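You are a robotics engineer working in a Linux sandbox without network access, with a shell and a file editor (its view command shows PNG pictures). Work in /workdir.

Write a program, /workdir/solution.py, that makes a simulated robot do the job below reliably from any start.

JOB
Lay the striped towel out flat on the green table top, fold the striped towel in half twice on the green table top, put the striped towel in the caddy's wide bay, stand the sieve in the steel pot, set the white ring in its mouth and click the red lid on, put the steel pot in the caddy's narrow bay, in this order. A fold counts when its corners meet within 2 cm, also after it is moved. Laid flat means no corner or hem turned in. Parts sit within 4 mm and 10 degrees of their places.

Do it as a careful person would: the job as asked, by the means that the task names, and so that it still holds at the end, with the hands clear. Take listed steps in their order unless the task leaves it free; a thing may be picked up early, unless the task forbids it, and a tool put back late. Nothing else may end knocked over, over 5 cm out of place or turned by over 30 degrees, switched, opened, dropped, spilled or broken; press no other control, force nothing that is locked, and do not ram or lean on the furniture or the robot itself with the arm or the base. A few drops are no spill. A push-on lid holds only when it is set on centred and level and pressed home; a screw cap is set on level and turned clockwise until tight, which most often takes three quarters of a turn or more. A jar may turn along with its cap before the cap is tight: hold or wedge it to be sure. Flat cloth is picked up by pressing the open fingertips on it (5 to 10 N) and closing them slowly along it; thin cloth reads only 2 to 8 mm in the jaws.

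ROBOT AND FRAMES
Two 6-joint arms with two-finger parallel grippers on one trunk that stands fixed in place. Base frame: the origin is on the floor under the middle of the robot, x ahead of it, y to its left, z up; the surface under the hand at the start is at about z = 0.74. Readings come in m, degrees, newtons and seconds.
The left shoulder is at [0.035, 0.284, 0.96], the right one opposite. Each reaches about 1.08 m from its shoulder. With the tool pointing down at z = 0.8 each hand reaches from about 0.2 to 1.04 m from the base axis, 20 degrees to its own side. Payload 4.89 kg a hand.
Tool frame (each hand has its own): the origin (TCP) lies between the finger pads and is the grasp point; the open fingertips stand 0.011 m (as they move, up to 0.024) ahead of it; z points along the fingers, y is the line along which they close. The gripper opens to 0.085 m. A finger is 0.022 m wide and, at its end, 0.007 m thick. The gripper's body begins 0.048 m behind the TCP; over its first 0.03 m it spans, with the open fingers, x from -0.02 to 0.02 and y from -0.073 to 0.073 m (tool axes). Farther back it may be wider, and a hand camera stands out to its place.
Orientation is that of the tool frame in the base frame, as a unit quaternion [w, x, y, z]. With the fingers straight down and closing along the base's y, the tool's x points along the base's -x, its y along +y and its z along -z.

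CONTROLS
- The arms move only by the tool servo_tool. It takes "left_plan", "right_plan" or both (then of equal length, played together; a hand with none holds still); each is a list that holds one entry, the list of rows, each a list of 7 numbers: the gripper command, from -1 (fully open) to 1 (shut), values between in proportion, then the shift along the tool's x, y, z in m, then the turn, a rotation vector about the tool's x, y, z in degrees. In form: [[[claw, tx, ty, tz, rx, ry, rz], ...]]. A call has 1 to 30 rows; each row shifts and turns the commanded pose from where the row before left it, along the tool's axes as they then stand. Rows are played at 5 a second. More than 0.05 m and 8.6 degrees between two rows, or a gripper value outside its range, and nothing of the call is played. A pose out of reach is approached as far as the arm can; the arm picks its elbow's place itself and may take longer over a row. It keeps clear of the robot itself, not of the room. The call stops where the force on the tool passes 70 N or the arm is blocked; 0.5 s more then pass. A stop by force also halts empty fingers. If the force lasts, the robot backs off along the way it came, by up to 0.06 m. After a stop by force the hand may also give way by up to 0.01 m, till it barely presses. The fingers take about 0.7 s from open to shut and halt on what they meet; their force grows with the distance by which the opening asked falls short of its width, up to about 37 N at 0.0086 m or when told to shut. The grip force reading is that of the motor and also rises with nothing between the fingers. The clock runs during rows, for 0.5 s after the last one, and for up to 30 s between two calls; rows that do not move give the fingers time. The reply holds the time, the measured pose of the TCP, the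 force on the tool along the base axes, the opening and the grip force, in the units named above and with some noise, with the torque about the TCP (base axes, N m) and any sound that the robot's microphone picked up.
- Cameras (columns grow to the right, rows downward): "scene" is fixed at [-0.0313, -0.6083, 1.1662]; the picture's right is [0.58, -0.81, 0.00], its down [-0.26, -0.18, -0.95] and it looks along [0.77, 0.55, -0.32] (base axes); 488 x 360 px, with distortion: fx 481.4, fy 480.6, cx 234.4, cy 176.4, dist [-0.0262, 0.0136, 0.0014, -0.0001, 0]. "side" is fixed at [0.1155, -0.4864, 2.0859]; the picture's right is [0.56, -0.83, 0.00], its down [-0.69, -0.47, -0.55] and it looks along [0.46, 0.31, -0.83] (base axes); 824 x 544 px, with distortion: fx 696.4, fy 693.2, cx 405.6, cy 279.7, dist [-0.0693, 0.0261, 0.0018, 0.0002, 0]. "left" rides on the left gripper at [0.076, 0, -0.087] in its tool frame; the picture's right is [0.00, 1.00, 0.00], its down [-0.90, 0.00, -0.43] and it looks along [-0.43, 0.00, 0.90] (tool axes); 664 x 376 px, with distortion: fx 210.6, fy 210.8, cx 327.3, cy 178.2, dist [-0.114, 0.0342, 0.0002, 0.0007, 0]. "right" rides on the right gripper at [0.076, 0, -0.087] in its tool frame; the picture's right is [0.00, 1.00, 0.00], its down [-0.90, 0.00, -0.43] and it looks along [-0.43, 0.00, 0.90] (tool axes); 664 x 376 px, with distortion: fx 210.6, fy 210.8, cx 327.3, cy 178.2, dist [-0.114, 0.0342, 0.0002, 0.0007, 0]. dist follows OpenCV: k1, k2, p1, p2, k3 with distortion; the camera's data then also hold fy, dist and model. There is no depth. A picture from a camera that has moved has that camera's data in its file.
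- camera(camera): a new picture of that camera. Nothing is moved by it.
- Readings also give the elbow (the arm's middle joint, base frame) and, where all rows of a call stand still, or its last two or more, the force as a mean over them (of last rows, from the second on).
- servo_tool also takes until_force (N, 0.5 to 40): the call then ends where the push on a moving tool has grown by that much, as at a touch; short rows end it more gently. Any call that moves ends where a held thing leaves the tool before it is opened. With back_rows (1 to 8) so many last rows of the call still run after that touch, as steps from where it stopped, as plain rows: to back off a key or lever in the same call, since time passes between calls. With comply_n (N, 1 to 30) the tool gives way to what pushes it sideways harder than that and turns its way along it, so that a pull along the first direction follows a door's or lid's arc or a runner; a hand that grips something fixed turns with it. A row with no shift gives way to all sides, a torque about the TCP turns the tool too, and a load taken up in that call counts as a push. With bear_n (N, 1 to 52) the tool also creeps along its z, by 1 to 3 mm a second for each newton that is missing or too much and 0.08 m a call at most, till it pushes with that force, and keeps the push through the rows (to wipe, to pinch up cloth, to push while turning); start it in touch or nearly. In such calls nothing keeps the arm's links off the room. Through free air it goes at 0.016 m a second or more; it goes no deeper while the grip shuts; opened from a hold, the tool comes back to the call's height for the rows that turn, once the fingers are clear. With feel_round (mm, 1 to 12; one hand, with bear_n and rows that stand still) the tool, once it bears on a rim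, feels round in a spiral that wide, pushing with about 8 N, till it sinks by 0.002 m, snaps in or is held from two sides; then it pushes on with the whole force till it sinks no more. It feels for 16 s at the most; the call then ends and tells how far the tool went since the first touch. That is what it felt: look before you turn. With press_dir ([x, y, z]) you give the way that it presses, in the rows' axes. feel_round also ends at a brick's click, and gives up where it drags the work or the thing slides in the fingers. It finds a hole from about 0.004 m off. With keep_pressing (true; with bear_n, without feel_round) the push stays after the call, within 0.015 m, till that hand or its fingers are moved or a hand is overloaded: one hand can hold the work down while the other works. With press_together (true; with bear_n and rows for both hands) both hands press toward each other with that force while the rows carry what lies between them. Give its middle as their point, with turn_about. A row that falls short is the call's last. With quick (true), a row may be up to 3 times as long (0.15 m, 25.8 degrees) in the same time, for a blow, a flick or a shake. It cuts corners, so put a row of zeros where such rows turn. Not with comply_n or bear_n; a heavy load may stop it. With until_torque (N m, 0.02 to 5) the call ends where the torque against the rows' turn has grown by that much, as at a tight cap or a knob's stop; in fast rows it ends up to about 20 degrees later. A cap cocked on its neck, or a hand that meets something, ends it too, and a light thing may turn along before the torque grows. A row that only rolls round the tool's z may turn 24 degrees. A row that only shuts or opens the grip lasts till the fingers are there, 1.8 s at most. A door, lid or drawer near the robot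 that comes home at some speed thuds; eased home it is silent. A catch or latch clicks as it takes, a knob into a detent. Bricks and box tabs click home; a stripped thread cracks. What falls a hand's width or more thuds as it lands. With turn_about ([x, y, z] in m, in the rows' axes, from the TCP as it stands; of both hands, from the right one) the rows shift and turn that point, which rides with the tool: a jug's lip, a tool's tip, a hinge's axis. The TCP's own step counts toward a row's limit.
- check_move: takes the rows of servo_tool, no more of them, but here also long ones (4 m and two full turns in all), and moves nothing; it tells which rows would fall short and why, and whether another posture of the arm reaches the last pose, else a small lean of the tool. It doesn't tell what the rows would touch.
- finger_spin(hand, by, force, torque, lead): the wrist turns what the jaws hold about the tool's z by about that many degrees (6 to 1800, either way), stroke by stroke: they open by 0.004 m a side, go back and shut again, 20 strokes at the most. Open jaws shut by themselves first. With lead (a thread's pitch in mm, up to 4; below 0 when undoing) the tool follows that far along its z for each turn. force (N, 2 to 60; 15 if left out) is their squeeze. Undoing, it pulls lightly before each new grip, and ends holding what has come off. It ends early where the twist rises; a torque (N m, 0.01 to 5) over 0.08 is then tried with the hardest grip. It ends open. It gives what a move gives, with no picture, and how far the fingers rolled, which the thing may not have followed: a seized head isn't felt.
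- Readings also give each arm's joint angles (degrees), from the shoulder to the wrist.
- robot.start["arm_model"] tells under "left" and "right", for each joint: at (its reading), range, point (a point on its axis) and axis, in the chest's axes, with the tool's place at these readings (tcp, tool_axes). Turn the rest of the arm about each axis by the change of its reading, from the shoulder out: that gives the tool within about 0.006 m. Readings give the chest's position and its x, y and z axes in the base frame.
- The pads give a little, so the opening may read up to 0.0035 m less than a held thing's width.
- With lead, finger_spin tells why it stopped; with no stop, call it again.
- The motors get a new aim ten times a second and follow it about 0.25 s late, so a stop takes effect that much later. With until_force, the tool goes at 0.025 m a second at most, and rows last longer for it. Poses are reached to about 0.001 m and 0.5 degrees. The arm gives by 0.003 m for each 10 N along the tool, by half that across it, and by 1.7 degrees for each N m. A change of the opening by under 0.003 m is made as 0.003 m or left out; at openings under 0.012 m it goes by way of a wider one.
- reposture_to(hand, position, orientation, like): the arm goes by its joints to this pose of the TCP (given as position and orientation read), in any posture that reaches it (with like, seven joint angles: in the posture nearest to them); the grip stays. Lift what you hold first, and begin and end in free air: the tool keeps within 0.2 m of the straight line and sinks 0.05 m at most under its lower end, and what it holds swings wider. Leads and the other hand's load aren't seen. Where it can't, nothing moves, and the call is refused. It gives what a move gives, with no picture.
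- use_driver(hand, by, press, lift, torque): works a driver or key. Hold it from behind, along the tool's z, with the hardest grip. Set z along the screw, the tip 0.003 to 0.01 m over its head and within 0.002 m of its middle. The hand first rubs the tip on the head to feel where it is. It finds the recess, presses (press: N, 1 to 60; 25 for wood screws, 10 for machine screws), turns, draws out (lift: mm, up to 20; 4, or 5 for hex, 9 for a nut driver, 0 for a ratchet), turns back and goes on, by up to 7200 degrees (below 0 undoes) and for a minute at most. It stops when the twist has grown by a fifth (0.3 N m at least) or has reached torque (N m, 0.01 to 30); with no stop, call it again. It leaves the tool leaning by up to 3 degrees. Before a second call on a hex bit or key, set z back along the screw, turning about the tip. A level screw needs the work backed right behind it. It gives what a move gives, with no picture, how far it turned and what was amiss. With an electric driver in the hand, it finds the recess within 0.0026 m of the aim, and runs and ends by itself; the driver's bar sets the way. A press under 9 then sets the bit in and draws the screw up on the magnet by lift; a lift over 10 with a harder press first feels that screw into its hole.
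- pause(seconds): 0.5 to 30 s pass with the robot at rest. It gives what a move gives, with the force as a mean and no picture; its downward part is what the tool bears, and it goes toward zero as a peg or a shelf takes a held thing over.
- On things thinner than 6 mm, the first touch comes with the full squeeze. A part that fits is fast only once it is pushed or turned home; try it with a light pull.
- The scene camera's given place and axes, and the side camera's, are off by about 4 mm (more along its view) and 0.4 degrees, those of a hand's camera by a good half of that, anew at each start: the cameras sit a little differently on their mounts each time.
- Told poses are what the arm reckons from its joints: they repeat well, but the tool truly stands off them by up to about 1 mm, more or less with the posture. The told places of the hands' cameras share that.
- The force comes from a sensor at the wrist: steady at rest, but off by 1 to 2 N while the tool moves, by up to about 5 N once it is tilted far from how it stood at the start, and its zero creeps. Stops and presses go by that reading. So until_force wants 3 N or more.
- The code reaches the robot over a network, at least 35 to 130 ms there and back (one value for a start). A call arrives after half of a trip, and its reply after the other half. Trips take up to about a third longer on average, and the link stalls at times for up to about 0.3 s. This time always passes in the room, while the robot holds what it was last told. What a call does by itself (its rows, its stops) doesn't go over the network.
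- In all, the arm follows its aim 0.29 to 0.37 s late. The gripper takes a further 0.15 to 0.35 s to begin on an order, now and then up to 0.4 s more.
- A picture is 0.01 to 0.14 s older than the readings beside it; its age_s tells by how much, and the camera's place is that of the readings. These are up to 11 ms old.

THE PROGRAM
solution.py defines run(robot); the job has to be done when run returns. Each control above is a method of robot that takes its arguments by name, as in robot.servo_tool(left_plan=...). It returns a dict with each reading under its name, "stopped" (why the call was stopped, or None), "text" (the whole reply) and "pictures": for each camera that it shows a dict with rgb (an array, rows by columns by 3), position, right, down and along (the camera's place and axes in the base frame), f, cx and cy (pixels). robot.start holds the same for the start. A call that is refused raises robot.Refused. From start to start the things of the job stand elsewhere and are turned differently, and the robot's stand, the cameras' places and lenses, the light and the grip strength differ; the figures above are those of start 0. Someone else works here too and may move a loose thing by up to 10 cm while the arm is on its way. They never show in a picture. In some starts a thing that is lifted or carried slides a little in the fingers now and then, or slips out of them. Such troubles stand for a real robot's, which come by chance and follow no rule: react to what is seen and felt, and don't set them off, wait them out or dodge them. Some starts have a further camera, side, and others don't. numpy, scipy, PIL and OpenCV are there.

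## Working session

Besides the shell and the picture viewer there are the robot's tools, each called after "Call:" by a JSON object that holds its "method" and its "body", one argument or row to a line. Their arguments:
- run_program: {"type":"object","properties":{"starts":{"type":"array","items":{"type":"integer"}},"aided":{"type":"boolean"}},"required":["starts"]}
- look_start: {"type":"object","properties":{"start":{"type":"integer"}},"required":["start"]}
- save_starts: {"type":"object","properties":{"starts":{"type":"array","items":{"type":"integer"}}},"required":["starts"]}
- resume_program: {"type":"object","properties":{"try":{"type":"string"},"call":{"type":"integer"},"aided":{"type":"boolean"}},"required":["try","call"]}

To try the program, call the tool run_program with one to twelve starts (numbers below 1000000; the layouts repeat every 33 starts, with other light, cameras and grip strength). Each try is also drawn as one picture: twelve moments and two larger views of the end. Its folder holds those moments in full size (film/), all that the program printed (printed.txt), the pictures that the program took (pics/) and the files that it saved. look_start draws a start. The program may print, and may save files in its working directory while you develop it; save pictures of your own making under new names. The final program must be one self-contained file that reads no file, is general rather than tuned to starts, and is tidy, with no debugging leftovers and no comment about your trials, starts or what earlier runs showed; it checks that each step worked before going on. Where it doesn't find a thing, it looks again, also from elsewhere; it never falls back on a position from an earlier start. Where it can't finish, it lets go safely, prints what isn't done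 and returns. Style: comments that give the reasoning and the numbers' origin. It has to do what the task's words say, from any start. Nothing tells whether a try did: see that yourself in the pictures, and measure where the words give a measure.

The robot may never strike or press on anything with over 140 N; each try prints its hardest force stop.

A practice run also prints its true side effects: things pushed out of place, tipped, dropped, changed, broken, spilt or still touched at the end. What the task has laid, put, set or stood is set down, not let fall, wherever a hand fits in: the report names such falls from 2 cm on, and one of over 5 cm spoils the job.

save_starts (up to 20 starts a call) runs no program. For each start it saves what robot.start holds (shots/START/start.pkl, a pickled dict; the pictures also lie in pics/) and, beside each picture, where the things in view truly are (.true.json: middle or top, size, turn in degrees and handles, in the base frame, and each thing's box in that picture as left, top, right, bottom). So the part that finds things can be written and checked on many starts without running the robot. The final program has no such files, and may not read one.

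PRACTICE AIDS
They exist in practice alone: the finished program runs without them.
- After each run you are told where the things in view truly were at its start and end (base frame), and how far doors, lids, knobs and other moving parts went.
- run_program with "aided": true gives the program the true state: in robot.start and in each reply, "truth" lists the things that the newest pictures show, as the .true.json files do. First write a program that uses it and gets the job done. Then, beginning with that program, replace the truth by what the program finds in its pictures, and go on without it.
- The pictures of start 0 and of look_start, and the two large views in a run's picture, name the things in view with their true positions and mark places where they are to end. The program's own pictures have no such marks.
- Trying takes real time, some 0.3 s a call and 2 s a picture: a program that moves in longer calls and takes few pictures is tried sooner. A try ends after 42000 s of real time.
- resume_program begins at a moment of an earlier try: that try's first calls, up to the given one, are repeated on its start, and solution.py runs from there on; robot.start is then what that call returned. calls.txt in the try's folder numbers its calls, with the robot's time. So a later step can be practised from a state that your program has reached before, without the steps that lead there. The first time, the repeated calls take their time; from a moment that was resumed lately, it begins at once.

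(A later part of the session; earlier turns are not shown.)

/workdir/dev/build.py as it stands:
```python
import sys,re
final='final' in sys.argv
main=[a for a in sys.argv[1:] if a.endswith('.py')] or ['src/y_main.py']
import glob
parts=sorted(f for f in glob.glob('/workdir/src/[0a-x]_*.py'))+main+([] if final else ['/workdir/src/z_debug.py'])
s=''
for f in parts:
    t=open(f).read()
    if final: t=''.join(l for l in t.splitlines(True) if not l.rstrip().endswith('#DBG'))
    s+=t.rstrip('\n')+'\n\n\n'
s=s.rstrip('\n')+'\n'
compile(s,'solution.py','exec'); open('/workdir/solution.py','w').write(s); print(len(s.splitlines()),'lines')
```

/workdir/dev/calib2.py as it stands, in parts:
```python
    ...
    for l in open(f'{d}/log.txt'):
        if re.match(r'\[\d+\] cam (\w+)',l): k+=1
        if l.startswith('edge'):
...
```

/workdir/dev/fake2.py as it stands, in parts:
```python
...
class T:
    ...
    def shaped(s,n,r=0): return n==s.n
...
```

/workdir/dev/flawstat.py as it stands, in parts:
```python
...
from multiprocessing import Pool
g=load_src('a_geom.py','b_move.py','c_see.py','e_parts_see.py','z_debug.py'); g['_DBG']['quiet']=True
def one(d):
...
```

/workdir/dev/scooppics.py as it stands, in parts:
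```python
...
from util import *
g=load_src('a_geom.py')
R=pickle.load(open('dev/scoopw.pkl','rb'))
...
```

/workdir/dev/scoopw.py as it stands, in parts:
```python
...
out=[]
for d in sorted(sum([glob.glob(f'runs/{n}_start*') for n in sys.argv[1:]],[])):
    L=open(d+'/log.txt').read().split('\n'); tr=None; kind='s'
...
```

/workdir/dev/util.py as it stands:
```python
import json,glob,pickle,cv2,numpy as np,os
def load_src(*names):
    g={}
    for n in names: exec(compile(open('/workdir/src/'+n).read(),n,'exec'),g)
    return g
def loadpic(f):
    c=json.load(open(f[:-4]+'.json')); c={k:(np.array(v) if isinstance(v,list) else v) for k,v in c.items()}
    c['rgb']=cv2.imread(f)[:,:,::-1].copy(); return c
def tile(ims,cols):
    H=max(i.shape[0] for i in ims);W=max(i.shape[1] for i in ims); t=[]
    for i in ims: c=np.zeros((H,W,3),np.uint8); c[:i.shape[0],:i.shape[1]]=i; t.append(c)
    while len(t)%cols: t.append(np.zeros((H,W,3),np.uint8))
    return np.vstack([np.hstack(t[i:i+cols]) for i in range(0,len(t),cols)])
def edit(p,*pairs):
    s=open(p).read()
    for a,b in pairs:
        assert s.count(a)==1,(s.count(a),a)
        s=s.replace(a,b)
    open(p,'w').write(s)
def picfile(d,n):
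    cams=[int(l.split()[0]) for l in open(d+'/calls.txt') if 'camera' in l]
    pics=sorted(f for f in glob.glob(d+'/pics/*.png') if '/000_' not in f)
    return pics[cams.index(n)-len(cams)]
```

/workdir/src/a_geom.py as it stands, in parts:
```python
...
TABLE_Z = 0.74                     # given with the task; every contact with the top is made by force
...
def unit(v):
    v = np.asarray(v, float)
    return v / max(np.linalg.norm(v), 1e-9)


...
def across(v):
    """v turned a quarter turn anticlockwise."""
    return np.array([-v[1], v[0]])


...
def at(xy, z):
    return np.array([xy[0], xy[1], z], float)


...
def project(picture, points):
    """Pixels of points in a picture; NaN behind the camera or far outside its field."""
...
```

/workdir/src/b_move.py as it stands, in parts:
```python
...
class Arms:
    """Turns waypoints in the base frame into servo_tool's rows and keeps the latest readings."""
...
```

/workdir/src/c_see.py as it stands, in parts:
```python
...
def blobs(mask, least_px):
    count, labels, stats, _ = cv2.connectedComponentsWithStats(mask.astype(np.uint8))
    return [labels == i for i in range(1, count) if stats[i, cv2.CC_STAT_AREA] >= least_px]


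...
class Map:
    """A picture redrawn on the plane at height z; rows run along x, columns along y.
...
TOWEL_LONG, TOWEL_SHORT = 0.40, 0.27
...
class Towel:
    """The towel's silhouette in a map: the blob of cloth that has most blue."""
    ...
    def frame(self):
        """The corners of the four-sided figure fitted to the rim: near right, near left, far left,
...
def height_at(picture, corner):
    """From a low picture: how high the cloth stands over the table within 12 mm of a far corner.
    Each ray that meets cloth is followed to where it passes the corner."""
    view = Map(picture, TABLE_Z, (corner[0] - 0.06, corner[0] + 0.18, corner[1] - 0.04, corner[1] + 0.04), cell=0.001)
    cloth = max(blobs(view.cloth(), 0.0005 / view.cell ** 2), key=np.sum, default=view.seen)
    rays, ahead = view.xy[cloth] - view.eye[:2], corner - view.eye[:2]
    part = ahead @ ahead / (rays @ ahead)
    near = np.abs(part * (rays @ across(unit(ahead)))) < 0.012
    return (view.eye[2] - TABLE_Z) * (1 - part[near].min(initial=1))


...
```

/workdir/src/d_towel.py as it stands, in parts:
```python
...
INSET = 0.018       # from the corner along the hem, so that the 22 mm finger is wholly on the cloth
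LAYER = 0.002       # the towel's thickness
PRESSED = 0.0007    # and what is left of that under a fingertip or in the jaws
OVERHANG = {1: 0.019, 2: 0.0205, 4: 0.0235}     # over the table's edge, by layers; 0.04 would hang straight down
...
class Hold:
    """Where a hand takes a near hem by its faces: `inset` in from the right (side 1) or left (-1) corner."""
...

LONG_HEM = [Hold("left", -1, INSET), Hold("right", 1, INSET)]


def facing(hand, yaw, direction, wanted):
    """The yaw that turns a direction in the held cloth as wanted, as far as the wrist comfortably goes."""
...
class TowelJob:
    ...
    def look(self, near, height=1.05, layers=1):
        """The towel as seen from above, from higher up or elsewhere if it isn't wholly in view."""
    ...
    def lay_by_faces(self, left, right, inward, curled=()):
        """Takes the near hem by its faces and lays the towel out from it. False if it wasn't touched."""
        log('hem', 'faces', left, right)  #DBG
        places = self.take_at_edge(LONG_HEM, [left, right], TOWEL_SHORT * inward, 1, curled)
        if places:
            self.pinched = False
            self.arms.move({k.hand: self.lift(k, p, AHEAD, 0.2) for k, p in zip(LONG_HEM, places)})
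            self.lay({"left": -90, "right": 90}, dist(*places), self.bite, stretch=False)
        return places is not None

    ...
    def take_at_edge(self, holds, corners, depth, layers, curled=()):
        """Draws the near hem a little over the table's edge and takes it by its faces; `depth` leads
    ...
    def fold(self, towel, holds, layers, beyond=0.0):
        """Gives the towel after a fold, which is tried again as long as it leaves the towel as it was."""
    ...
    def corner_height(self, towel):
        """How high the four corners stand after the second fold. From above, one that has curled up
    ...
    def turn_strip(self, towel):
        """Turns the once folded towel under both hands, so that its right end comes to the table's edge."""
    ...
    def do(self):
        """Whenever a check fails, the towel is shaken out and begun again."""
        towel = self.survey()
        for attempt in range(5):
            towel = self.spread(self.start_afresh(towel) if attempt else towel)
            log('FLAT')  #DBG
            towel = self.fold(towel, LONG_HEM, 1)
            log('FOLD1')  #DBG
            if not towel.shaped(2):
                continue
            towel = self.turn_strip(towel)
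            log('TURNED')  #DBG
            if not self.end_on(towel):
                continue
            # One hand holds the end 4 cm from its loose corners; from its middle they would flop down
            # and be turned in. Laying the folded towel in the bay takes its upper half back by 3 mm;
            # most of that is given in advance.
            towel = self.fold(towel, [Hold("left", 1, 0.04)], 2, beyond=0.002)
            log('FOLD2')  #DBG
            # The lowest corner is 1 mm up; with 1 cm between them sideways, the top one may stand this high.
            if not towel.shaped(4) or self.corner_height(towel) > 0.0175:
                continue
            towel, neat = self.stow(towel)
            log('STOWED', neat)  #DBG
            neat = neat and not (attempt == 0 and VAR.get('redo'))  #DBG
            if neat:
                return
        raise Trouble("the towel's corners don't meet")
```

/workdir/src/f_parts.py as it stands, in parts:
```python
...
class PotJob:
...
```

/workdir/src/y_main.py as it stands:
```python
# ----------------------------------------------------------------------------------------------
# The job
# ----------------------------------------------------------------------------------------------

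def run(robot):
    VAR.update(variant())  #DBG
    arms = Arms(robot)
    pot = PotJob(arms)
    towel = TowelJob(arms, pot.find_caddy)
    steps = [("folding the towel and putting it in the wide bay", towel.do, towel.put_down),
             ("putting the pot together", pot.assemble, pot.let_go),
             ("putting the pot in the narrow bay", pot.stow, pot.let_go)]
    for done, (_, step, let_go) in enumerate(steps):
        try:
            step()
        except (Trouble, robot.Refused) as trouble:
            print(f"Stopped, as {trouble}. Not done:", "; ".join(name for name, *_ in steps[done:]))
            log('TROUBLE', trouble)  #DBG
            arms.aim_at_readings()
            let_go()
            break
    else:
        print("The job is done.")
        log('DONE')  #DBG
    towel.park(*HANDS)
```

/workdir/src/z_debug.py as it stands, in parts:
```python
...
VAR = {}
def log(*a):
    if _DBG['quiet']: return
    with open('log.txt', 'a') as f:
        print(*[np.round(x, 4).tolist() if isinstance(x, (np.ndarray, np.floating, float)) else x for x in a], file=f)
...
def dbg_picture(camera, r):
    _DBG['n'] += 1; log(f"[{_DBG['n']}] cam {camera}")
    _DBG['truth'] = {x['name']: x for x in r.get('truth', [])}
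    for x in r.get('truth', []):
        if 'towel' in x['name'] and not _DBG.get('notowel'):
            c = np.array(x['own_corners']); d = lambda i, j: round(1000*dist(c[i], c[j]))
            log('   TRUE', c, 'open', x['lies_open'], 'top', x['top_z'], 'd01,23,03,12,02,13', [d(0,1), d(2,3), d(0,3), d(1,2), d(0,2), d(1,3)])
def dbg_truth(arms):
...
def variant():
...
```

View /workdir/dev/m.png

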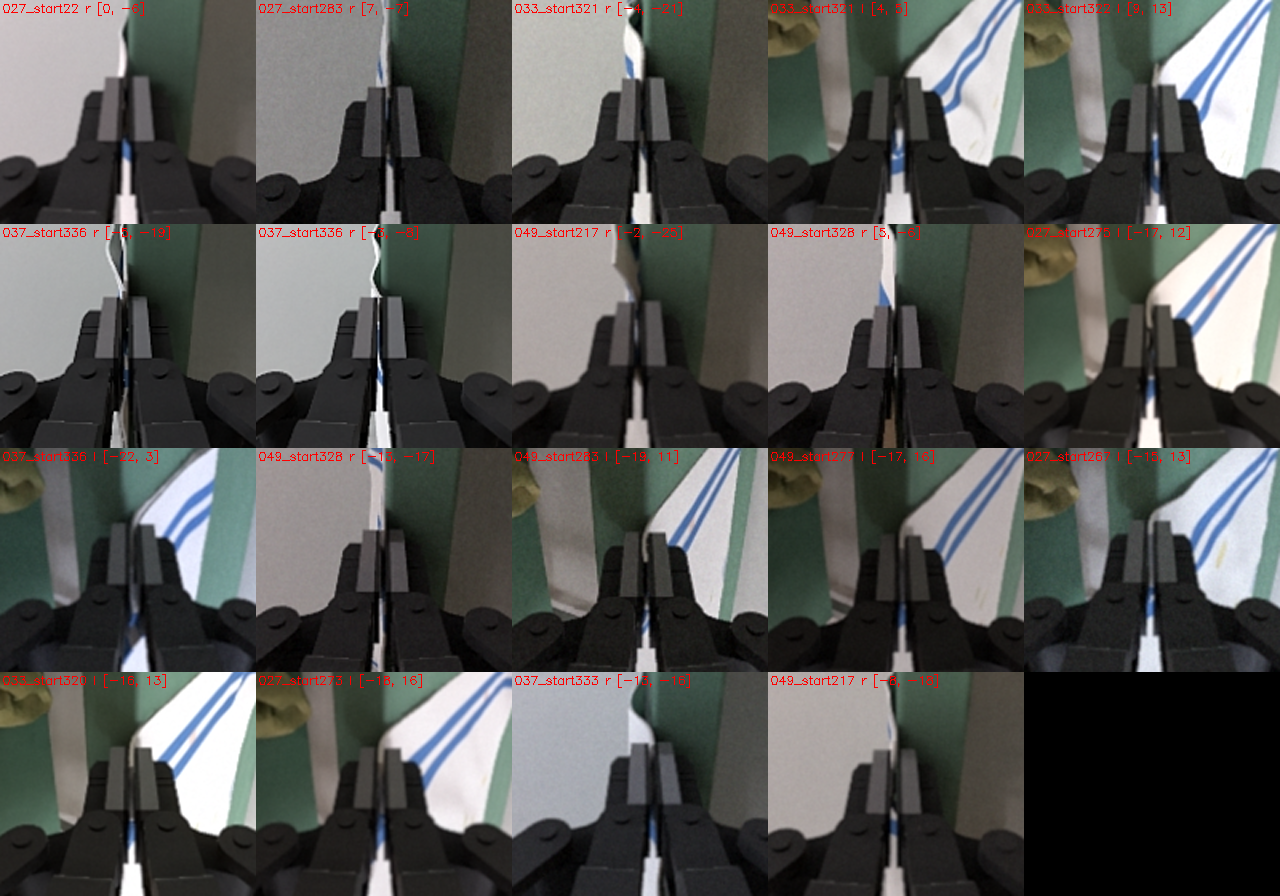

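```bash
cd /workdir
cat > dev/r3.py <<'E'
def run(robot):
    VAR.update(variant())
    arms = Arms(robot)
    pot = PotJob(arms)
    job = TowelJob(arms, pot.find_caddy)
    job.front, job.right, job.left, *m = VAR['s']
    job.middle = np.array(m)
    towel = job.look(job.middle)
    log('FLAT')
    towel = job.fold(towel, [Hold("left", -1, VAR['inset']), Hold("right", 1, VAR['inset'])], 1)
    log('FOLD1')
    if VAR.get('two') and towel.shaped(2):
        towel = job.turn_strip(towel)
        log('TURNED')
        towel = job.fold(towel, [Hold("left", 1, 0.04)], 2, beyond=0.002)
        log('FOLD2')
        job.corner_height(towel)
E
python3 dev/build.py dev/r3.py
for r in 049_start328 033_start322 049_start340 027_start22 049_start322; do echo $r $(grep survey runs/$r/log.txt); python3 - $r <<'E'
import sys,re
L=open(f'/workdir/runs/{sys.argv[1]}/log.txt').read().split('\n')
i=L.index('FLAT'); print([l[:30] for l in L[i-8:i] if l.startswith('[')])
E
done
```

```text
2003 lines
049_start328 survey 0.607 -0.122 0.47 [0.777, 0.143]
['[37] t=70.8 +4.9 21 rows  | l ', '[38] t=73.5 +2.7 8 rows  | l [', "[39] t=75.9 +2.4 7 rows {'quic", '[40] cam left', "[41] t=77.0 +1.1 1 rows {'quic"]
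033_start322 survey 0.605 -0.128 0.472 [0.775, 0.137]
["[63] t=119.2 +2.0 6 rows {'qui", '[64] t=120.8 +1.6 4 rows  | l ', "[65] t=123.0 +2.2 7 rows {'bea", '[66] t=124.4 +1.4 3 rows  | l ', "[67] t=126.7 +2.3 7 rows {'qui", '[68] cam left']
049_start340 survey 0.607 -0.118 0.466 [0.777, 0.147]
['[48] t=91.3 +5.0 21 rows  | l ', '[49] t=94.3 +3.0 8 rows  | l [', "[50] t=97.3 +3.0 7 rows {'quic", '[51] cam left', "[52] t=98.4 +1.1 1 rows {'quic"]
027_start22 survey 0.653 -0.126 0.466 [0.823, 0.139]
['[46] t=90.4 +4.0 12 rows  | l ', '[47] t=92.2 +1.8 6 rows  | l [', '[48] t=97.9 +5.7 21 rows  | l ', '[49] t=100.6 +2.7 8 rows  | l ', "[50] t=103.0 +2.4 8 rows {'qui", '[51] cam left']
049_start322 survey 0.605 -0.13 0.472 [0.775, 0.135]
["[91] t=167.2 +2.4 7 rows {'qui", '[92] cam left', "[93] t=168.7 +1.5 2 rows {'qui", '[94] cam left']
```

```bash
cd /workdir; cat > /tmp/var.json <<'E'
[{"s":[0.607,-0.122,0.47,0.777,0.143],"inset":0.04,"two":1},{"s":[0.605,-0.128,0.472,0.775,0.137],"inset":0.04,"two":1}]
E
echo 0 > /tmp/ctr
```

```text
(no output)
```

Call:
{"method": "resume_program", "body": {
  "try": "049_start328",
  "call": 39,
  "aided": true
}}

```text
start 328: the program ran to its end; ended at 150 s after 53 calls; force stops 0; side effects: none; picture: runs/050_start328/film.png
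truly, at the start (base frame, m): striped towel middle [0.927, 0.206, 0.762], its own corners [[0.807, 0.177, 0.755], [0.88, 0.222, 0.741], [1.044, 0.27, 0.743], [0.923, 0.232, 0.795]], 19% lying open; green table top top [0.875, 0.15, 0.74], turned -90.0 degrees; caddy's wide bay top [0.905, -0.213, 0.745], turned -90.0 degrees; steel pot middle [0.663, -0.136, 0.768], turned -6.0 degrees; brass sieve middle [0.65, -0.217, 0.764], turned -103.0 degrees; splash ring middle [0.727, -0.236, 0.747], turned -101.0 degrees; washer lid middle [0.69, -0.319, 0.75], turned -51.0 degrees; caddy's narrow bay top [0.905, -0.34, 0.745], turned -90.0 degrees
truly, at the end (base frame, m): striped towel middle [0.754, 0.17, 0.744], its own corners [[0.866, 0.128, 0.746], [0.865, 0.125, 0.741], [0.862, 0.122, 0.75], [0.86, 0.128, 0.747]], 26% lying open; green table top top [0.875, 0.15, 0.74], turned -90.0 degrees; caddy's wide bay top [0.905, -0.213, 0.745], turned -90.0 degrees; steel pot middle [0.663, -0.136, 0.768], turned -6.0 degrees; brass sieve middle [0.65, -0.217, 0.764], turned -103.0 degrees; splash ring middle [0.727, -0.236, 0.747], turned -101.0 degrees; washer lid middle [0.69, -0.319, 0.75], turned -51.0 degrees; caddy's narrow bay top [0.905, -0.34, 0.745], turned -90.0 degrees; wooden caddy middle [0.905, -0.25, 0.756], turned -90.0 degrees; folded yellow t-shirt middle [0.808, 0.548, 0.77], turned -89.0 degrees; folded yellow t-shirt middle [0.803, 0.552, 0.75], turned -91.0 degrees
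truly, parts that move: door lever turns from 0 (shut) to 40 (open) degrees: -0 at the start, -0 to -0 on the way, -0 at the end
```

Call:
{"method": "resume_program", "body": {
  "try": "033_start322",
  "call": 67,
  "aided": true
}}

```text
start 322: the program ran to its end; ended at 205 s after 55 calls; force stops 0; side effects: none; picture: runs/051_start322/film.png
truly, at the start (base frame, m): striped towel middle [0.846, 0.164, 0.759], its own corners [[0.732, 0.126, 0.742], [0.803, 0.187, 0.741], [0.953, 0.232, 0.741], [0.885, 0.073, 0.741]], 22% lying open; green table top top [0.875, 0.15, 0.74], turned -90.0 degrees; caddy's wide bay top [0.905, -0.213, 0.745], turned -90.0 degrees; steel pot middle [0.682, -0.126, 0.768], turned 142.0 degrees; brass sieve middle [0.685, -0.313, 0.764], turned -77.0 degrees; splash ring middle [0.708, -0.213, 0.747], turned -25.0 degrees; washer lid middle [0.687, -0.384, 0.75], turned -95.0 degrees; caddy's narrow bay top [0.905, -0.34, 0.745], turned -90.0 degrees; wooden caddy middle [0.905, -0.25, 0.756], turned -90.0 degrees
truly, at the end (base frame, m): striped towel middle [0.751, 0.176, 0.745], its own corners [[0.854, 0.138, 0.773], [0.855, 0.127, 0.754], [0.858, 0.129, 0.754], [0.86, 0.131, 0.741]], 26% lying open; green table top top [0.875, 0.15, 0.74], turned -90.0 degrees; caddy's wide bay top [0.905, -0.213, 0.745], turned -90.0 degrees; steel pot middle [0.682, -0.126, 0.768], turned 142.0 degrees; brass sieve middle [0.685, -0.313, 0.764], turned -77.0 degrees; splash ring middle [0.708, -0.213, 0.747], turned -25.0 degrees; washer lid middle [0.687, -0.384, 0.75], turned -95.0 degrees; caddy's narrow bay top [0.905, -0.34, 0.745], turned -90.0 degrees; wooden caddy middle [0.905, -0.25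, 0.756], turned -90.0 degrees; folded yellow t-shirt middle [0.808, 0.548, 0.77], turned -89.0 degrees; folded yellow t-shirt middle [0.803, 0.552, 0.75], turned -91.0 degrees
truly, parts that move: door lever turns from 0 (shut) to 40 (open) degrees: -0 at the start, -0 to -0 on the way, -0 at the end
```

```bash
cd /workdir; for r in 050_start328 051_start322; do echo == $r; grep -v "^\[" runs/$r/log.txt | uniq | cut -c1-190 | grep "TRUE\|FOLD\|TURN\|height\|release\|edge" | sed 's/open.*top/top/; s/d01,23,03,12,02,13//' | uniq; done; grep "9 rows" runs/05[01]*/log.txt | cut -c1-220
```

```text
== 050_start328
   TRUE [[0.645, 0.364, 0.741], [0.919, 0.345, 0.742], [0.907, -0.06, 0.743], [0.634, -0.044, 0.752]] top 0.752  [275, 274, 408, 405, 498, 482]
edge [np.float64(0.6044999999999999), np.float64(0.606)] [[0.5995, 0.3256], [0.601, -0.0022]] -0.0
   TRUE [[0.587, 0.363, 0.74], [0.864, 0.357, 0.742], [0.862, -0.056, 0.742], [0.588, -0.042, 0.751]] top 0.751  [277, 275, 405, 413, 501, 485]
   TRUE [[0.587, 0.363, 0.74], [0.864, 0.357, 0.742], [0.862, -0.056, 0.742], [0.588, -0.042, 0.752]] top 0.752  [277, 275, 405, 413, 501, 485]
   TRUE [[0.582, 0.36, 0.739], [0.857, 0.359, 0.742], [0.862, -0.054, 0.742], [0.589, -0.041, 0.753]] top 0.753  [275, 274, 401, 413, 500, 482]
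   TRUE [[0.72, 0.362, 0.81], [0.781, 0.36, 0.742], [0.787, -0.048, 0.742], [0.744, -0.032, 0.794]] top 0.81  [91, 69, 395, 408, 421, 397]
release left [0.7647, 0.3239] -30.0
   TRUE [[0.72, 0.362, 0.81], [0.781, 0.36, 0.742], [0.787, -0.048, 0.742], [0.744, -0.032, 0.794]] top 0.81  [91, 69, 395, 408, 421, 397]
release right [0.7752, -0.0115] -20.0
   TRUE [[0.766, 0.361, 0.768], [0.78, 0.357, 0.742], [0.795, -0.054, 0.743], [0.787, -0.05, 0.755]] top 0.768  [30, 15, 412, 411, 417, 407]
   TRUE [[0.778, 0.361, 0.748], [0.78, 0.358, 0.741], [0.795, -0.055, 0.741], [0.789, -0.049, 0.743]] top 0.752  [8, 9, 410, 413, 416, 407]
   TRUE [[0.778, 0.361, 0.748], [0.78, 0.358, 0.741], [0.795, -0.055, 0.741], [0.789, -0.05, 0.743]] top 0.752  [8, 8, 411, 413, 416, 408]
FOLD1
   TRUE [[1.047, 0.154, 0.747], [1.045, 0.151, 0.741], [0.636, 0.091, 0.741], [0.638, 0.097, 0.743]] top 0.751  [7, 7, 413, 413, 416, 411]
TURNED
   TRUE [[1.047, 0.154, 0.747], [1.045, 0.151, 0.741], [0.636, 0.091, 0.741], [0.638, 0.097, 0.743]] top 0.751  [7, 7, 413, 413, 416, 411]
edge [np.float64(0.6047499999999999)] [[0.598, 0.1268]] 8.3153
   TRUE [[1.003, 0.149, 0.747], [1.001, 0.146, 0.741], [0.591, 0.085, 0.736], [0.594, 0.091, 0.739]] top 0.749  [7, 7, 413, 415, 417, 411]
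   TRUE [[1.003, 0.149, 0.747], [1.001, 0.146, 0.741], [0.59, 0.085, 0.741], [0.593, 0.091, 0.743]] top 0.748  [7, 7, 414, 416, 418, 412]
   TRUE [[0.866, 0.128, 0.747], [0.865, 0.125, 0.741], [0.798, 0.115, 0.814], [0.794, 0.12, 0.807]] top 0.814  [7, 9, 94, 100, 96, 97]
release left [0.8446, 0.161] -18.7927
   TRUE [[0.866, 0.128, 0.747], [0.865, 0.125, 0.741], [0.855, 0.122, 0.772], [0.854, 0.128, 0.763]] top 0.773  [7, 11, 20, 33, 28, 25]
   TRUE [[0.866, 0.128, 0.746], [0.865, 0.125, 0.741], [0.862, 0.122, 0.75], [0.86, 0.128, 0.747]] top 0.756  [6, 7, 6, 10, 8, 8]
FOLD2
   TRUE [[0.866, 0.128, 0.746], [0.865, 0.125, 0.741], [0.862, 0.122, 0.75], [0.86, 0.128, 0.747]] top 0.756  [6, 7, 6, 10, 8, 8]
height 0.0131
== 051_start322
   TRUE [[0.905, -0.062, 0.741], [0.627, -0.057, 0.741], [0.631, 0.36, 0.741], [0.906, 0.353, 0.741]] top 0.747  [278, 275, 415, 417, 503, 496]
edge [np.float64(0.6024999999999999), np.float64(0.602)] [[0.5975, 0.3222], [0.597, -0.0212]] -0.0
   TRUE [[0.864, -0.06, 0.741], [0.589, -0.054, 0.734], [0.596, 0.352, 0.727], [0.862, 0.355, 0.741]] top 0.755  [275, 266, 415, 406, 492, 492]
   TRUE [[0.862, -0.056, 0.741], [0.586, -0.05, 0.735], [0.601, 0.352, 0.739], [0.848, 0.36, 0.741]] top 0.751  [276, 247, 416, 402, 484, 487]
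   TRUE [[0.781, -0.047, 0.741], [0.719, -0.05, 0.808], [0.71, 0.351, 0.796], [0.765, 0.364, 0.741]] top 0.808  [91, 79, 411, 401, 408, 422]
release left [0.752, 0.33] -30.0
   TRUE [[0.781, -0.047, 0.741], [0.719, -0.05, 0.808], [0.709, 0.351, 0.796], [0.765, 0.364, 0.741]] top 0.808  [91, 80, 411, 401, 408, 422]
release right [0.7739, -0.0145] -20.0
   TRUE [[0.782, -0.047, 0.741], [0.773, -0.044, 0.766], [0.744, 0.359, 0.751], [0.768, 0.364, 0.741]] top 0.766  [27, 26, 411, 404, 408, 409]
   TRUE [[0.782, -0.047, 0.741], [0.773, -0.044, 0.767], [0.744, 0.359, 0.751], [0.768, 0.364, 0.741]] top 0.767  [28, 26, 411, 404, 408, 409]
   TRUE [[0.781, -0.048, 0.741], [0.787, -0.043, 0.751], [0.762, 0.358, 0.76], [0.768, 0.364, 0.741]] top 0.76  [13, 21, 412, 402, 407, 408]
   TRUE [[0.781, -0.048, 0.741], [0.787, -0.043, 0.751], [0.765, 0.358, 0.761], [0.768, 0.364, 0.741]] top 0.761  [13, 21, 412, 402, 407, 408]
FOLD1
   TRUE [[0.633, 0.101, 0.741], [0.64, 0.096, 0.751], [1.041, 0.162, 0.76], [1.044, 0.157, 0.741]] top 0.76  [13, 20, 415, 406, 413, 409]
TURNED
   TRUE [[0.633, 0.101, 0.741], [0.64, 0.096, 0.751], [1.041, 0.162, 0.76], [1.044, 0.157, 0.741]] top 0.76  [13, 20, 415, 406, 413, 409]
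edge [np.float64(0.60325)] [[0.5965, 0.1263]] 8.2951
   TRUE [[0.586, 0.096, 0.737], [0.593, 0.09, 0.754], [0.994, 0.156, 0.759], [0.997, 0.151, 0.741]] top 0.759  [19, 19, 415, 406, 413, 409]
   TRUE [[0.585, 0.095, 0.741], [0.591, 0.09, 0.749], [0.994, 0.156, 0.759], [0.997, 0.151, 0.741]] top 0.759  [11, 19, 416, 408, 414, 411]
   TRUE [[0.787, 0.127, 0.82], [0.798, 0.12, 0.806], [0.856, 0.135, 0.759], [0.86, 0.131, 0.741]] top 0.82  [19, 19, 108, 76, 92, 90]
release left [0.842, 0.1612] -18.7937
   TRUE [[0.836, 0.137, 0.778], [0.853, 0.129, 0.763], [0.858, 0.127, 0.749], [0.86, 0.131, 0.741]] top 0.778  [24, 9, 45, 15, 38, 23]
   TRUE [[0.854, 0.138, 0.773], [0.855, 0.127, 0.754], [0.858, 0.129, 0.754], [0.86, 0.131, 0.741]] top 0.773  [22, 13, 33, 4, 21, 14]
FOLD2
   TRUE [[0.854, 0.138, 0.773], [0.855, 0.127, 0.754], [0.858, 0.129, 0.754], [0.86, 0.131, 0.741]] top 0.773  [22, 13, 33, 4, 21, 14]
height 0.0197
runs/050_start328/log.txt:[13] t=92.3 +3.1 9 rows  | l [0.5774, 0.3252, 0.7515] e=[-1.6, -0.4, -1.3] F=[1.0, -1.3, 0.9] w=0.0019 | r [0.5762, -0.0019, 0.7405] e=[-1.1, 0.3, -0.5] F=[-3.2, 0.2, 0.7] w=0.0019
runs/050_start328/log.txt:[30] t=116.9 +4.5 19 rows {'bear_n': 5} | l [0.9957, 0.2384, 0.7652] e=[-0.9, 0.2, 2.1] F=[-0.3, 1.2, 4.7] w=0.0499 | r [0.6722, 0.1475, 0.7625] e=[-0.1, -0.7, 1.3] F=[0.4, -0.4, 5.4] w=0.0506
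runs/050_start328/log.txt:[42] t=135.1 +3.2 9 rows  | l [0.5737, 0.1231, 0.7441] e=[-1.0, -0.3, -0.4] F=[1.5, -2.2, 4.5] w=0.0029
runs/051_start322/log.txt:[13] t=144.1 +3.3 9 rows  | l [0.5767, 0.3223, 0.7541] e=[-0.3, 0.1, 1.3] F=[2.8, 1.1, 5.5] w=0.0036 | r [0.5721, -0.0207, 0.7403] e=[-1.2, 0.5, -0.7] F=[-3.2, 0.7, -1.3] w=0.0015
runs/051_start322/log.txt:[30] t=169.5 +4.6 19 rows {'bear_n': 5} | l [0.9967, 0.2385, 0.7647] e=[-0.7, -0.3, 1.6] F=[-0.4, 1.4, 3.6] w=0.05 | r [0.6685, 0.1478, 0.764] e=[-0.8, -0.4, 2.8] F=[0.7, -1.3, 5.4] w=0.05
runs/051_start322/log.txt:[44] t=190.2 +3.3 9 rows  | l [0.5711, 0.1224, 0.7442] e=[-2.1, -0.5, -0.3] F=[0.1, 1.7, 1.9] w=0.0025
```

```bash
cd /workdir; cat > dev/hstat.py <<'E'
import sys,re; sys.path.insert(0,'dev')
from util import *
g=load_src('a_geom.py','b_move.py','c_see.py','e_parts_see.py','z_debug.py'); g['_DBG']['quiet']=True; globals().update({k:v for k,v in g.items() if not k.startswith('__')})
def prof(picture, corner):
    view = Map(picture, TABLE_Z, (corner[0] - 0.06, corner[0] + 0.25, corner[1] - 0.06, corner[1] + 0.08), cell=0.001)
    cloth = max(blobs(view.cloth(), 0.0005 / view.cell ** 2), key=np.sum, default=view.seen)
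    rays, ahead = view.xy[cloth] - view.eye[:2], corner - view.eye[:2]
    part = ahead @ ahead / (rays @ ahead); off=part * (rays @ across(unit(ahead))); h=(view.eye[2] - TABLE_Z) * (1 - part)
    return [round(1000*h[(off>a-.003)&(off<a+.003)].max(initial=0)) for a in np.arange(-.006,.031,.006)]
ims=[]
for d in sorted(sum([glob.glob(f'runs/{n}_start*') for n in sys.argv[1:]],[])):
    L=open(d+'/log.txt').read().split('\n'); cams=[]
    allp=sorted(f for f in glob.glob(d+'/pics/*.png') if '/000_' not in f); ncam=sum(1 for l in L if re.match(r'\[\d+\] cam',l)); k=0
    for i,l in enumerate(L):
        if re.match(r'\[\d+\] cam',l): cams.append(allp[len(allp)-ncam+k]); k+=1
        if l.startswith('   TRUE [['): tr=np.array(json.loads(l[8:l.index(']]')+2])); ds=json.loads(l[l.rindex('['):])
        if l.startswith('height'):
            t=Towel(Map(loadpic(cams[-2]),TABLE_Z+.008)); c=t.frame()[3]; p=loadpic(cams[-1])
            end=[x for x in L[i:] if x.startswith('   TRUE [[')]; e=None
            for x in L[i:]:
                if x.startswith('   TRUE [['): e=json.loads(x[x.rindex('['):])
                if x.startswith('STOWED') or x.startswith('hang'): break
            print(d[5:],l,'true h',round(1000*(tr[:,2].max()-.74)),'maxd',max(ds),'end',e and max(e),prof(p,c),np.round(1000*(tr[tr[:,2].argmax(),:2]-c)))
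            u,v=project(p,at(c,.75)).astype(int); im=cv2.resize(p['rgb'][v-35:v+25,u-60:u+30,::-1],None,fx=2.2,fy=2.2,interpolation=cv2.INTER_CUBIC)
            cv2.putText(im,f'{d[5:8]}_{d[-3:]} {max(ds)}',(2,12),0,0.45,(0,0,255),1); ims.append(im)
cv2.imwrite('dev/m.png',tile(ims,7))
E
python3 dev/hstat.py 037 049 050 051
```

```text
037_start330 height 0.0113 true h 11 maxd 10 end 12 [0, 11, 11, 11, 10, 9, 8] [0. 4.]
037_start331 height 0.0149 true h 16 maxd 15 end None [0, 15, 15, 13, 12, 10, 8] [-3.  0.]
037_start331 height 0.0142 true h 12 maxd 20 end None [7, 10, 12, 15, 18, 19, 20] [-15.  -2.]
037_start332 height 0.0107 true h 11 maxd 10 end 11 [0, 9, 10, 10, 10, 11, 11] [-2.  3.]
037_start333 height 0.0224 true h 24 maxd 23 end None [11, 23, 23, 22, 21, 20, 18] [-8. -1.]
037_start333 height 0.0133 true h 15 maxd 23 end 22 [0, 12, 14, 13, 10, 9, 10] [-3.  1.]
037_start334 height 0.0105 true h 7 maxd 8 end 10 [3, 7, 7, 7, 7, 6, 5] [ 5. -4.]
037_start335 height 0.0109 true h 10 maxd 11 end 11 [0, 10, 10, 8, 7, 7, 6] [-1. -1.]
037_start336 height 0.0158 true h 14 maxd 13 end None [3, 14, 14, 13, 11, 10, 8] [1. 1.]
037_start336 height 0.0111 true h 12 maxd 11 end 10 [0, 9, 10, 9, 8, 7, 7] [-6.  0.]
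037_start337 height 0.0069 true h 6 maxd 8 end 7 [3, 8, 8, 7, 8, 8, 9] [-2.  4.]
037_start338 height 0.0119 true h 8 maxd 8 end 8 [6, 12, 13, 14, 15, 14, 13] [-8.  3.]
037_start339 height 0.0197 true h 19 maxd 17 end None [4, 17, 17, 15, 13, 10, 8] [2. 3.]
037_start339 height 0.0128 true h 12 maxd 12 end 12 [1, 10, 10, 9, 8, 8, 7] [1. 2.]
037_start340 height 0.0148 true h 14 maxd 13 end None [14, 14, 13, 11, 10, 8, 7] [-1. -2.]
037_start341 height 0.0092 true h 8 maxd 8 end 7 [5, 9, 9, 8, 8, 6, 6] [-2. -1.]
049_start200 height 0.0099 true h 9 maxd 9 end 10 [1, 8, 10, 11, 11, 11, 10] [-4.  5.]
049_start215 height 0.0113 true h 7 maxd 7 end 9 [0, 8, 9, 10, 10, 10, 8] [-1. -1.]
049_start217 height 0.0105 true h 9 maxd 8 end 18 [0, 11, 12, 12, 12, 12, 11] [-4.  0.]
049_start277 height 0.0073 true h 7 maxd 9 end 9 [2, 10, 10, 11, 11, 11, 11] [-7. -1.]
049_start282 height 0.0117 true h 10 maxd 10 end 9 [0, 7, 8, 8, 8, 8, 8] [4. 3.]
049_start283 height 0.0126 true h 8 maxd 6 end 6 [6, 12, 14, 15, 15, 15, 14] [-5. -1.]
049_start322 height 0.0165 true h 19 maxd 19 end 18 [0, 14, 20, 20, 18, 17, 15] [-8.  5.]
049_start328 height 0.0116 true h 8 maxd 27 end 25 [4, 10, 12, 12, 12, 11, 9] [-22.  14.]
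049_start331 height 0.0168 true h 18 maxd 18 end 13 [3, 17, 16, 14, 12, 11, 11] [-4.  1.]
049_start333 height 0.0069 true h 5 maxd 5 end 5 [4, 7, 7, 7, 7, 6, 6] [ 3. -4.]
049_start336 height 0.0103 true h 4 maxd 6 end 6 [1, 6, 8, 9, 9, 9, 8] [1. 1.]
049_start340 height 0.0132 true h 10 maxd 9 end 9 [8, 11, 12, 12, 12, 12, 10] [-0.  1.]
050_start328 height 0.0131 true h 10 maxd 10 end None [6, 14, 14, 13, 12, 11, 10] [-3. -2.]
051_start322 height 0.0197 true h 33 maxd 33 end None [0, 12, 16, 28, 33, 30, 24] [-13.  17.]
```

View /workdir/dev/m.png

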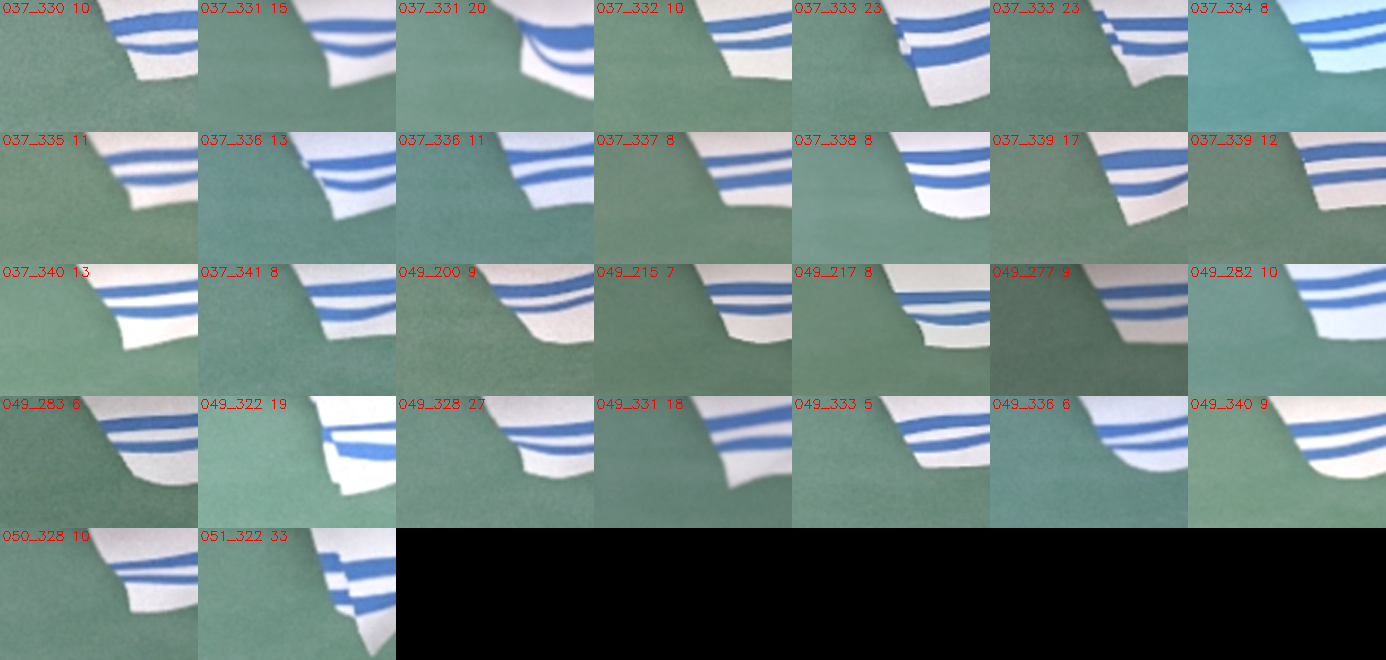

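```bash
cd /workdir; python3 - <<'E'
import sys; sys.path.insert(0,'dev')
from util import edit
edit('src/c_see.py',("within 12 mm of a far corner.","within 2 cm of a far corner."),
("(corner[0] - 0.06, corner[0] + 0.18, corner[1] - 0.04, corner[1] + 0.04)","(corner[0] - 0.06, corner[0] + 0.18, corner[1] - 0.05, corner[1] + 0.05)"),
("across(unit(ahead)))) < 0.012","across(unit(ahead)))) < 0.02"))
edit('src/d_towel.py',("""LONG_HEM = [Hold("left", -1, INSET), Hold("right", 1, INSET)]


""",""),
("""LAYER = 0.002       # the towel's thickness
""","""FOLD_INSET = 0.04   # clear of a curled corner, which the jaws would turn in; any further, corners flop down
LAYER = 0.002       # the towel's thickness
"""),
("""        places = self.take_at_edge(LONG_HEM, [left, right], TOWEL_SHORT * inward, 1, curled)
""","""        holds = [Hold("left", -1, INSET), Hold("right", 1, INSET)]
        places = self.take_at_edge(holds, [left, right], TOWEL_SHORT * inward, 1, curled)
"""),
("for k, p in zip(LONG_HEM, places)})","for k, p in zip(holds, places)})"),
("towel = self.fold(towel, LONG_HEM, 1)",'towel = self.fold(towel, [Hold("left", -1, FOLD_INSET), Hold("right", 1, FOLD_INSET)], 1)'),
("""            # One hand holds the end 4 cm from its loose corners; from its middle they would flop down
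            # and be turned in. Laying the folded towel in the bay takes its upper half back by 3 mm;
            # most of that is given in advance.
            towel = self.fold(towel, [Hold("left", 1, 0.04)], 2, beyond=0.002)""","""            # Laying the folded towel in the bay takes its upper half back by 3 mm; most of that is
            # given in advance.
            towel = self.fold(towel, [Hold("left", 1, FOLD_INSET)], 2, beyond=0.002)"""))
E
python3 dev/build.py; for a in "0 0" "0 0.1" "0.05 0"; do echo == $a; python3 dev/fake2.py $a 2>&1 | awk '{k=$1" "$2" "$3} k!=p{print} {p=k}' | grep -v "^WRIST [3-7][0-9]\." | cut -c1-150; done; echo '[{"limit":1100}]' > /tmp/var.json; echo 0 > /tmp/ctr
```

```text
2009 lines
== 0 0
The job is done.
== 0 0.1
The job is done.
== 0.05 0
CLOSE 141.3 0.065 ('w1', 'hand') {'left': array([1.034 , 0.2366, 0.7638]), 'right': array([0.721 , 0.1482, 0.7612])}
CLOSE 145.6 0.065 ('w1', 'hand') {'left': array([1.0346, 0.2367, 0.824 ]), 'right': array([0.7211, 0.1482, 0.8211])}
CLOSE 146.7 0.065 ('w1', 'hand') {'left': array([0.8478, 0.1974, 1.129 ]), 'right': array([ 0.62, -0.25,  1.02])}
CLOSE 291.8 0.065 ('w1', 'hand') {'left': array([1.034 , 0.2366, 0.7638]), 'right': array([0.721 , 0.1482, 0.7612])}
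CLOSE 296.1 0.065 ('w1', 'hand') {'left': array([1.0346, 0.2367, 0.824 ]), 'right': array([0.7211, 0.1482, 0.8211])}
CLOSE 297.2 0.065 ('w1', 'hand') {'left': array([0.8478, 0.1974, 1.129 ]), 'right': array([ 0.62, -0.25,  1.02])}
The job is done.
```

```bash
cd /workdir && cat /tmp/var.json; cat /tmp/ctr; ls; ls tries 2>/dev/null | tail -5; wc -l solution.py
```

```text
[{"limit":1100}]
0
dev
pics
runs
shots
solution.py
src
start0
2009 solution.py
```

```bash
cd /workdir && ls runs | tail -5; cat /tmp/var.json; cat /tmp/ctr; grep -n "FOLD_INSET" solution.py
```

```text
049_start333
049_start336
049_start340
050_start328
051_start322
[{"limit":1100}]
0
648:FOLD_INSET = 0.04   # clear of a curled corner, which the jaws would turn in; any further, corners flop down
1420:            towel = self.fold(towel, [Hold("left", -1, FOLD_INSET), Hold("right", 1, FOLD_INSET)], 1)
1430:            towel = self.fold(towel, [Hold("left", 1, FOLD_INSET)], 2, beyond=0.002)
```

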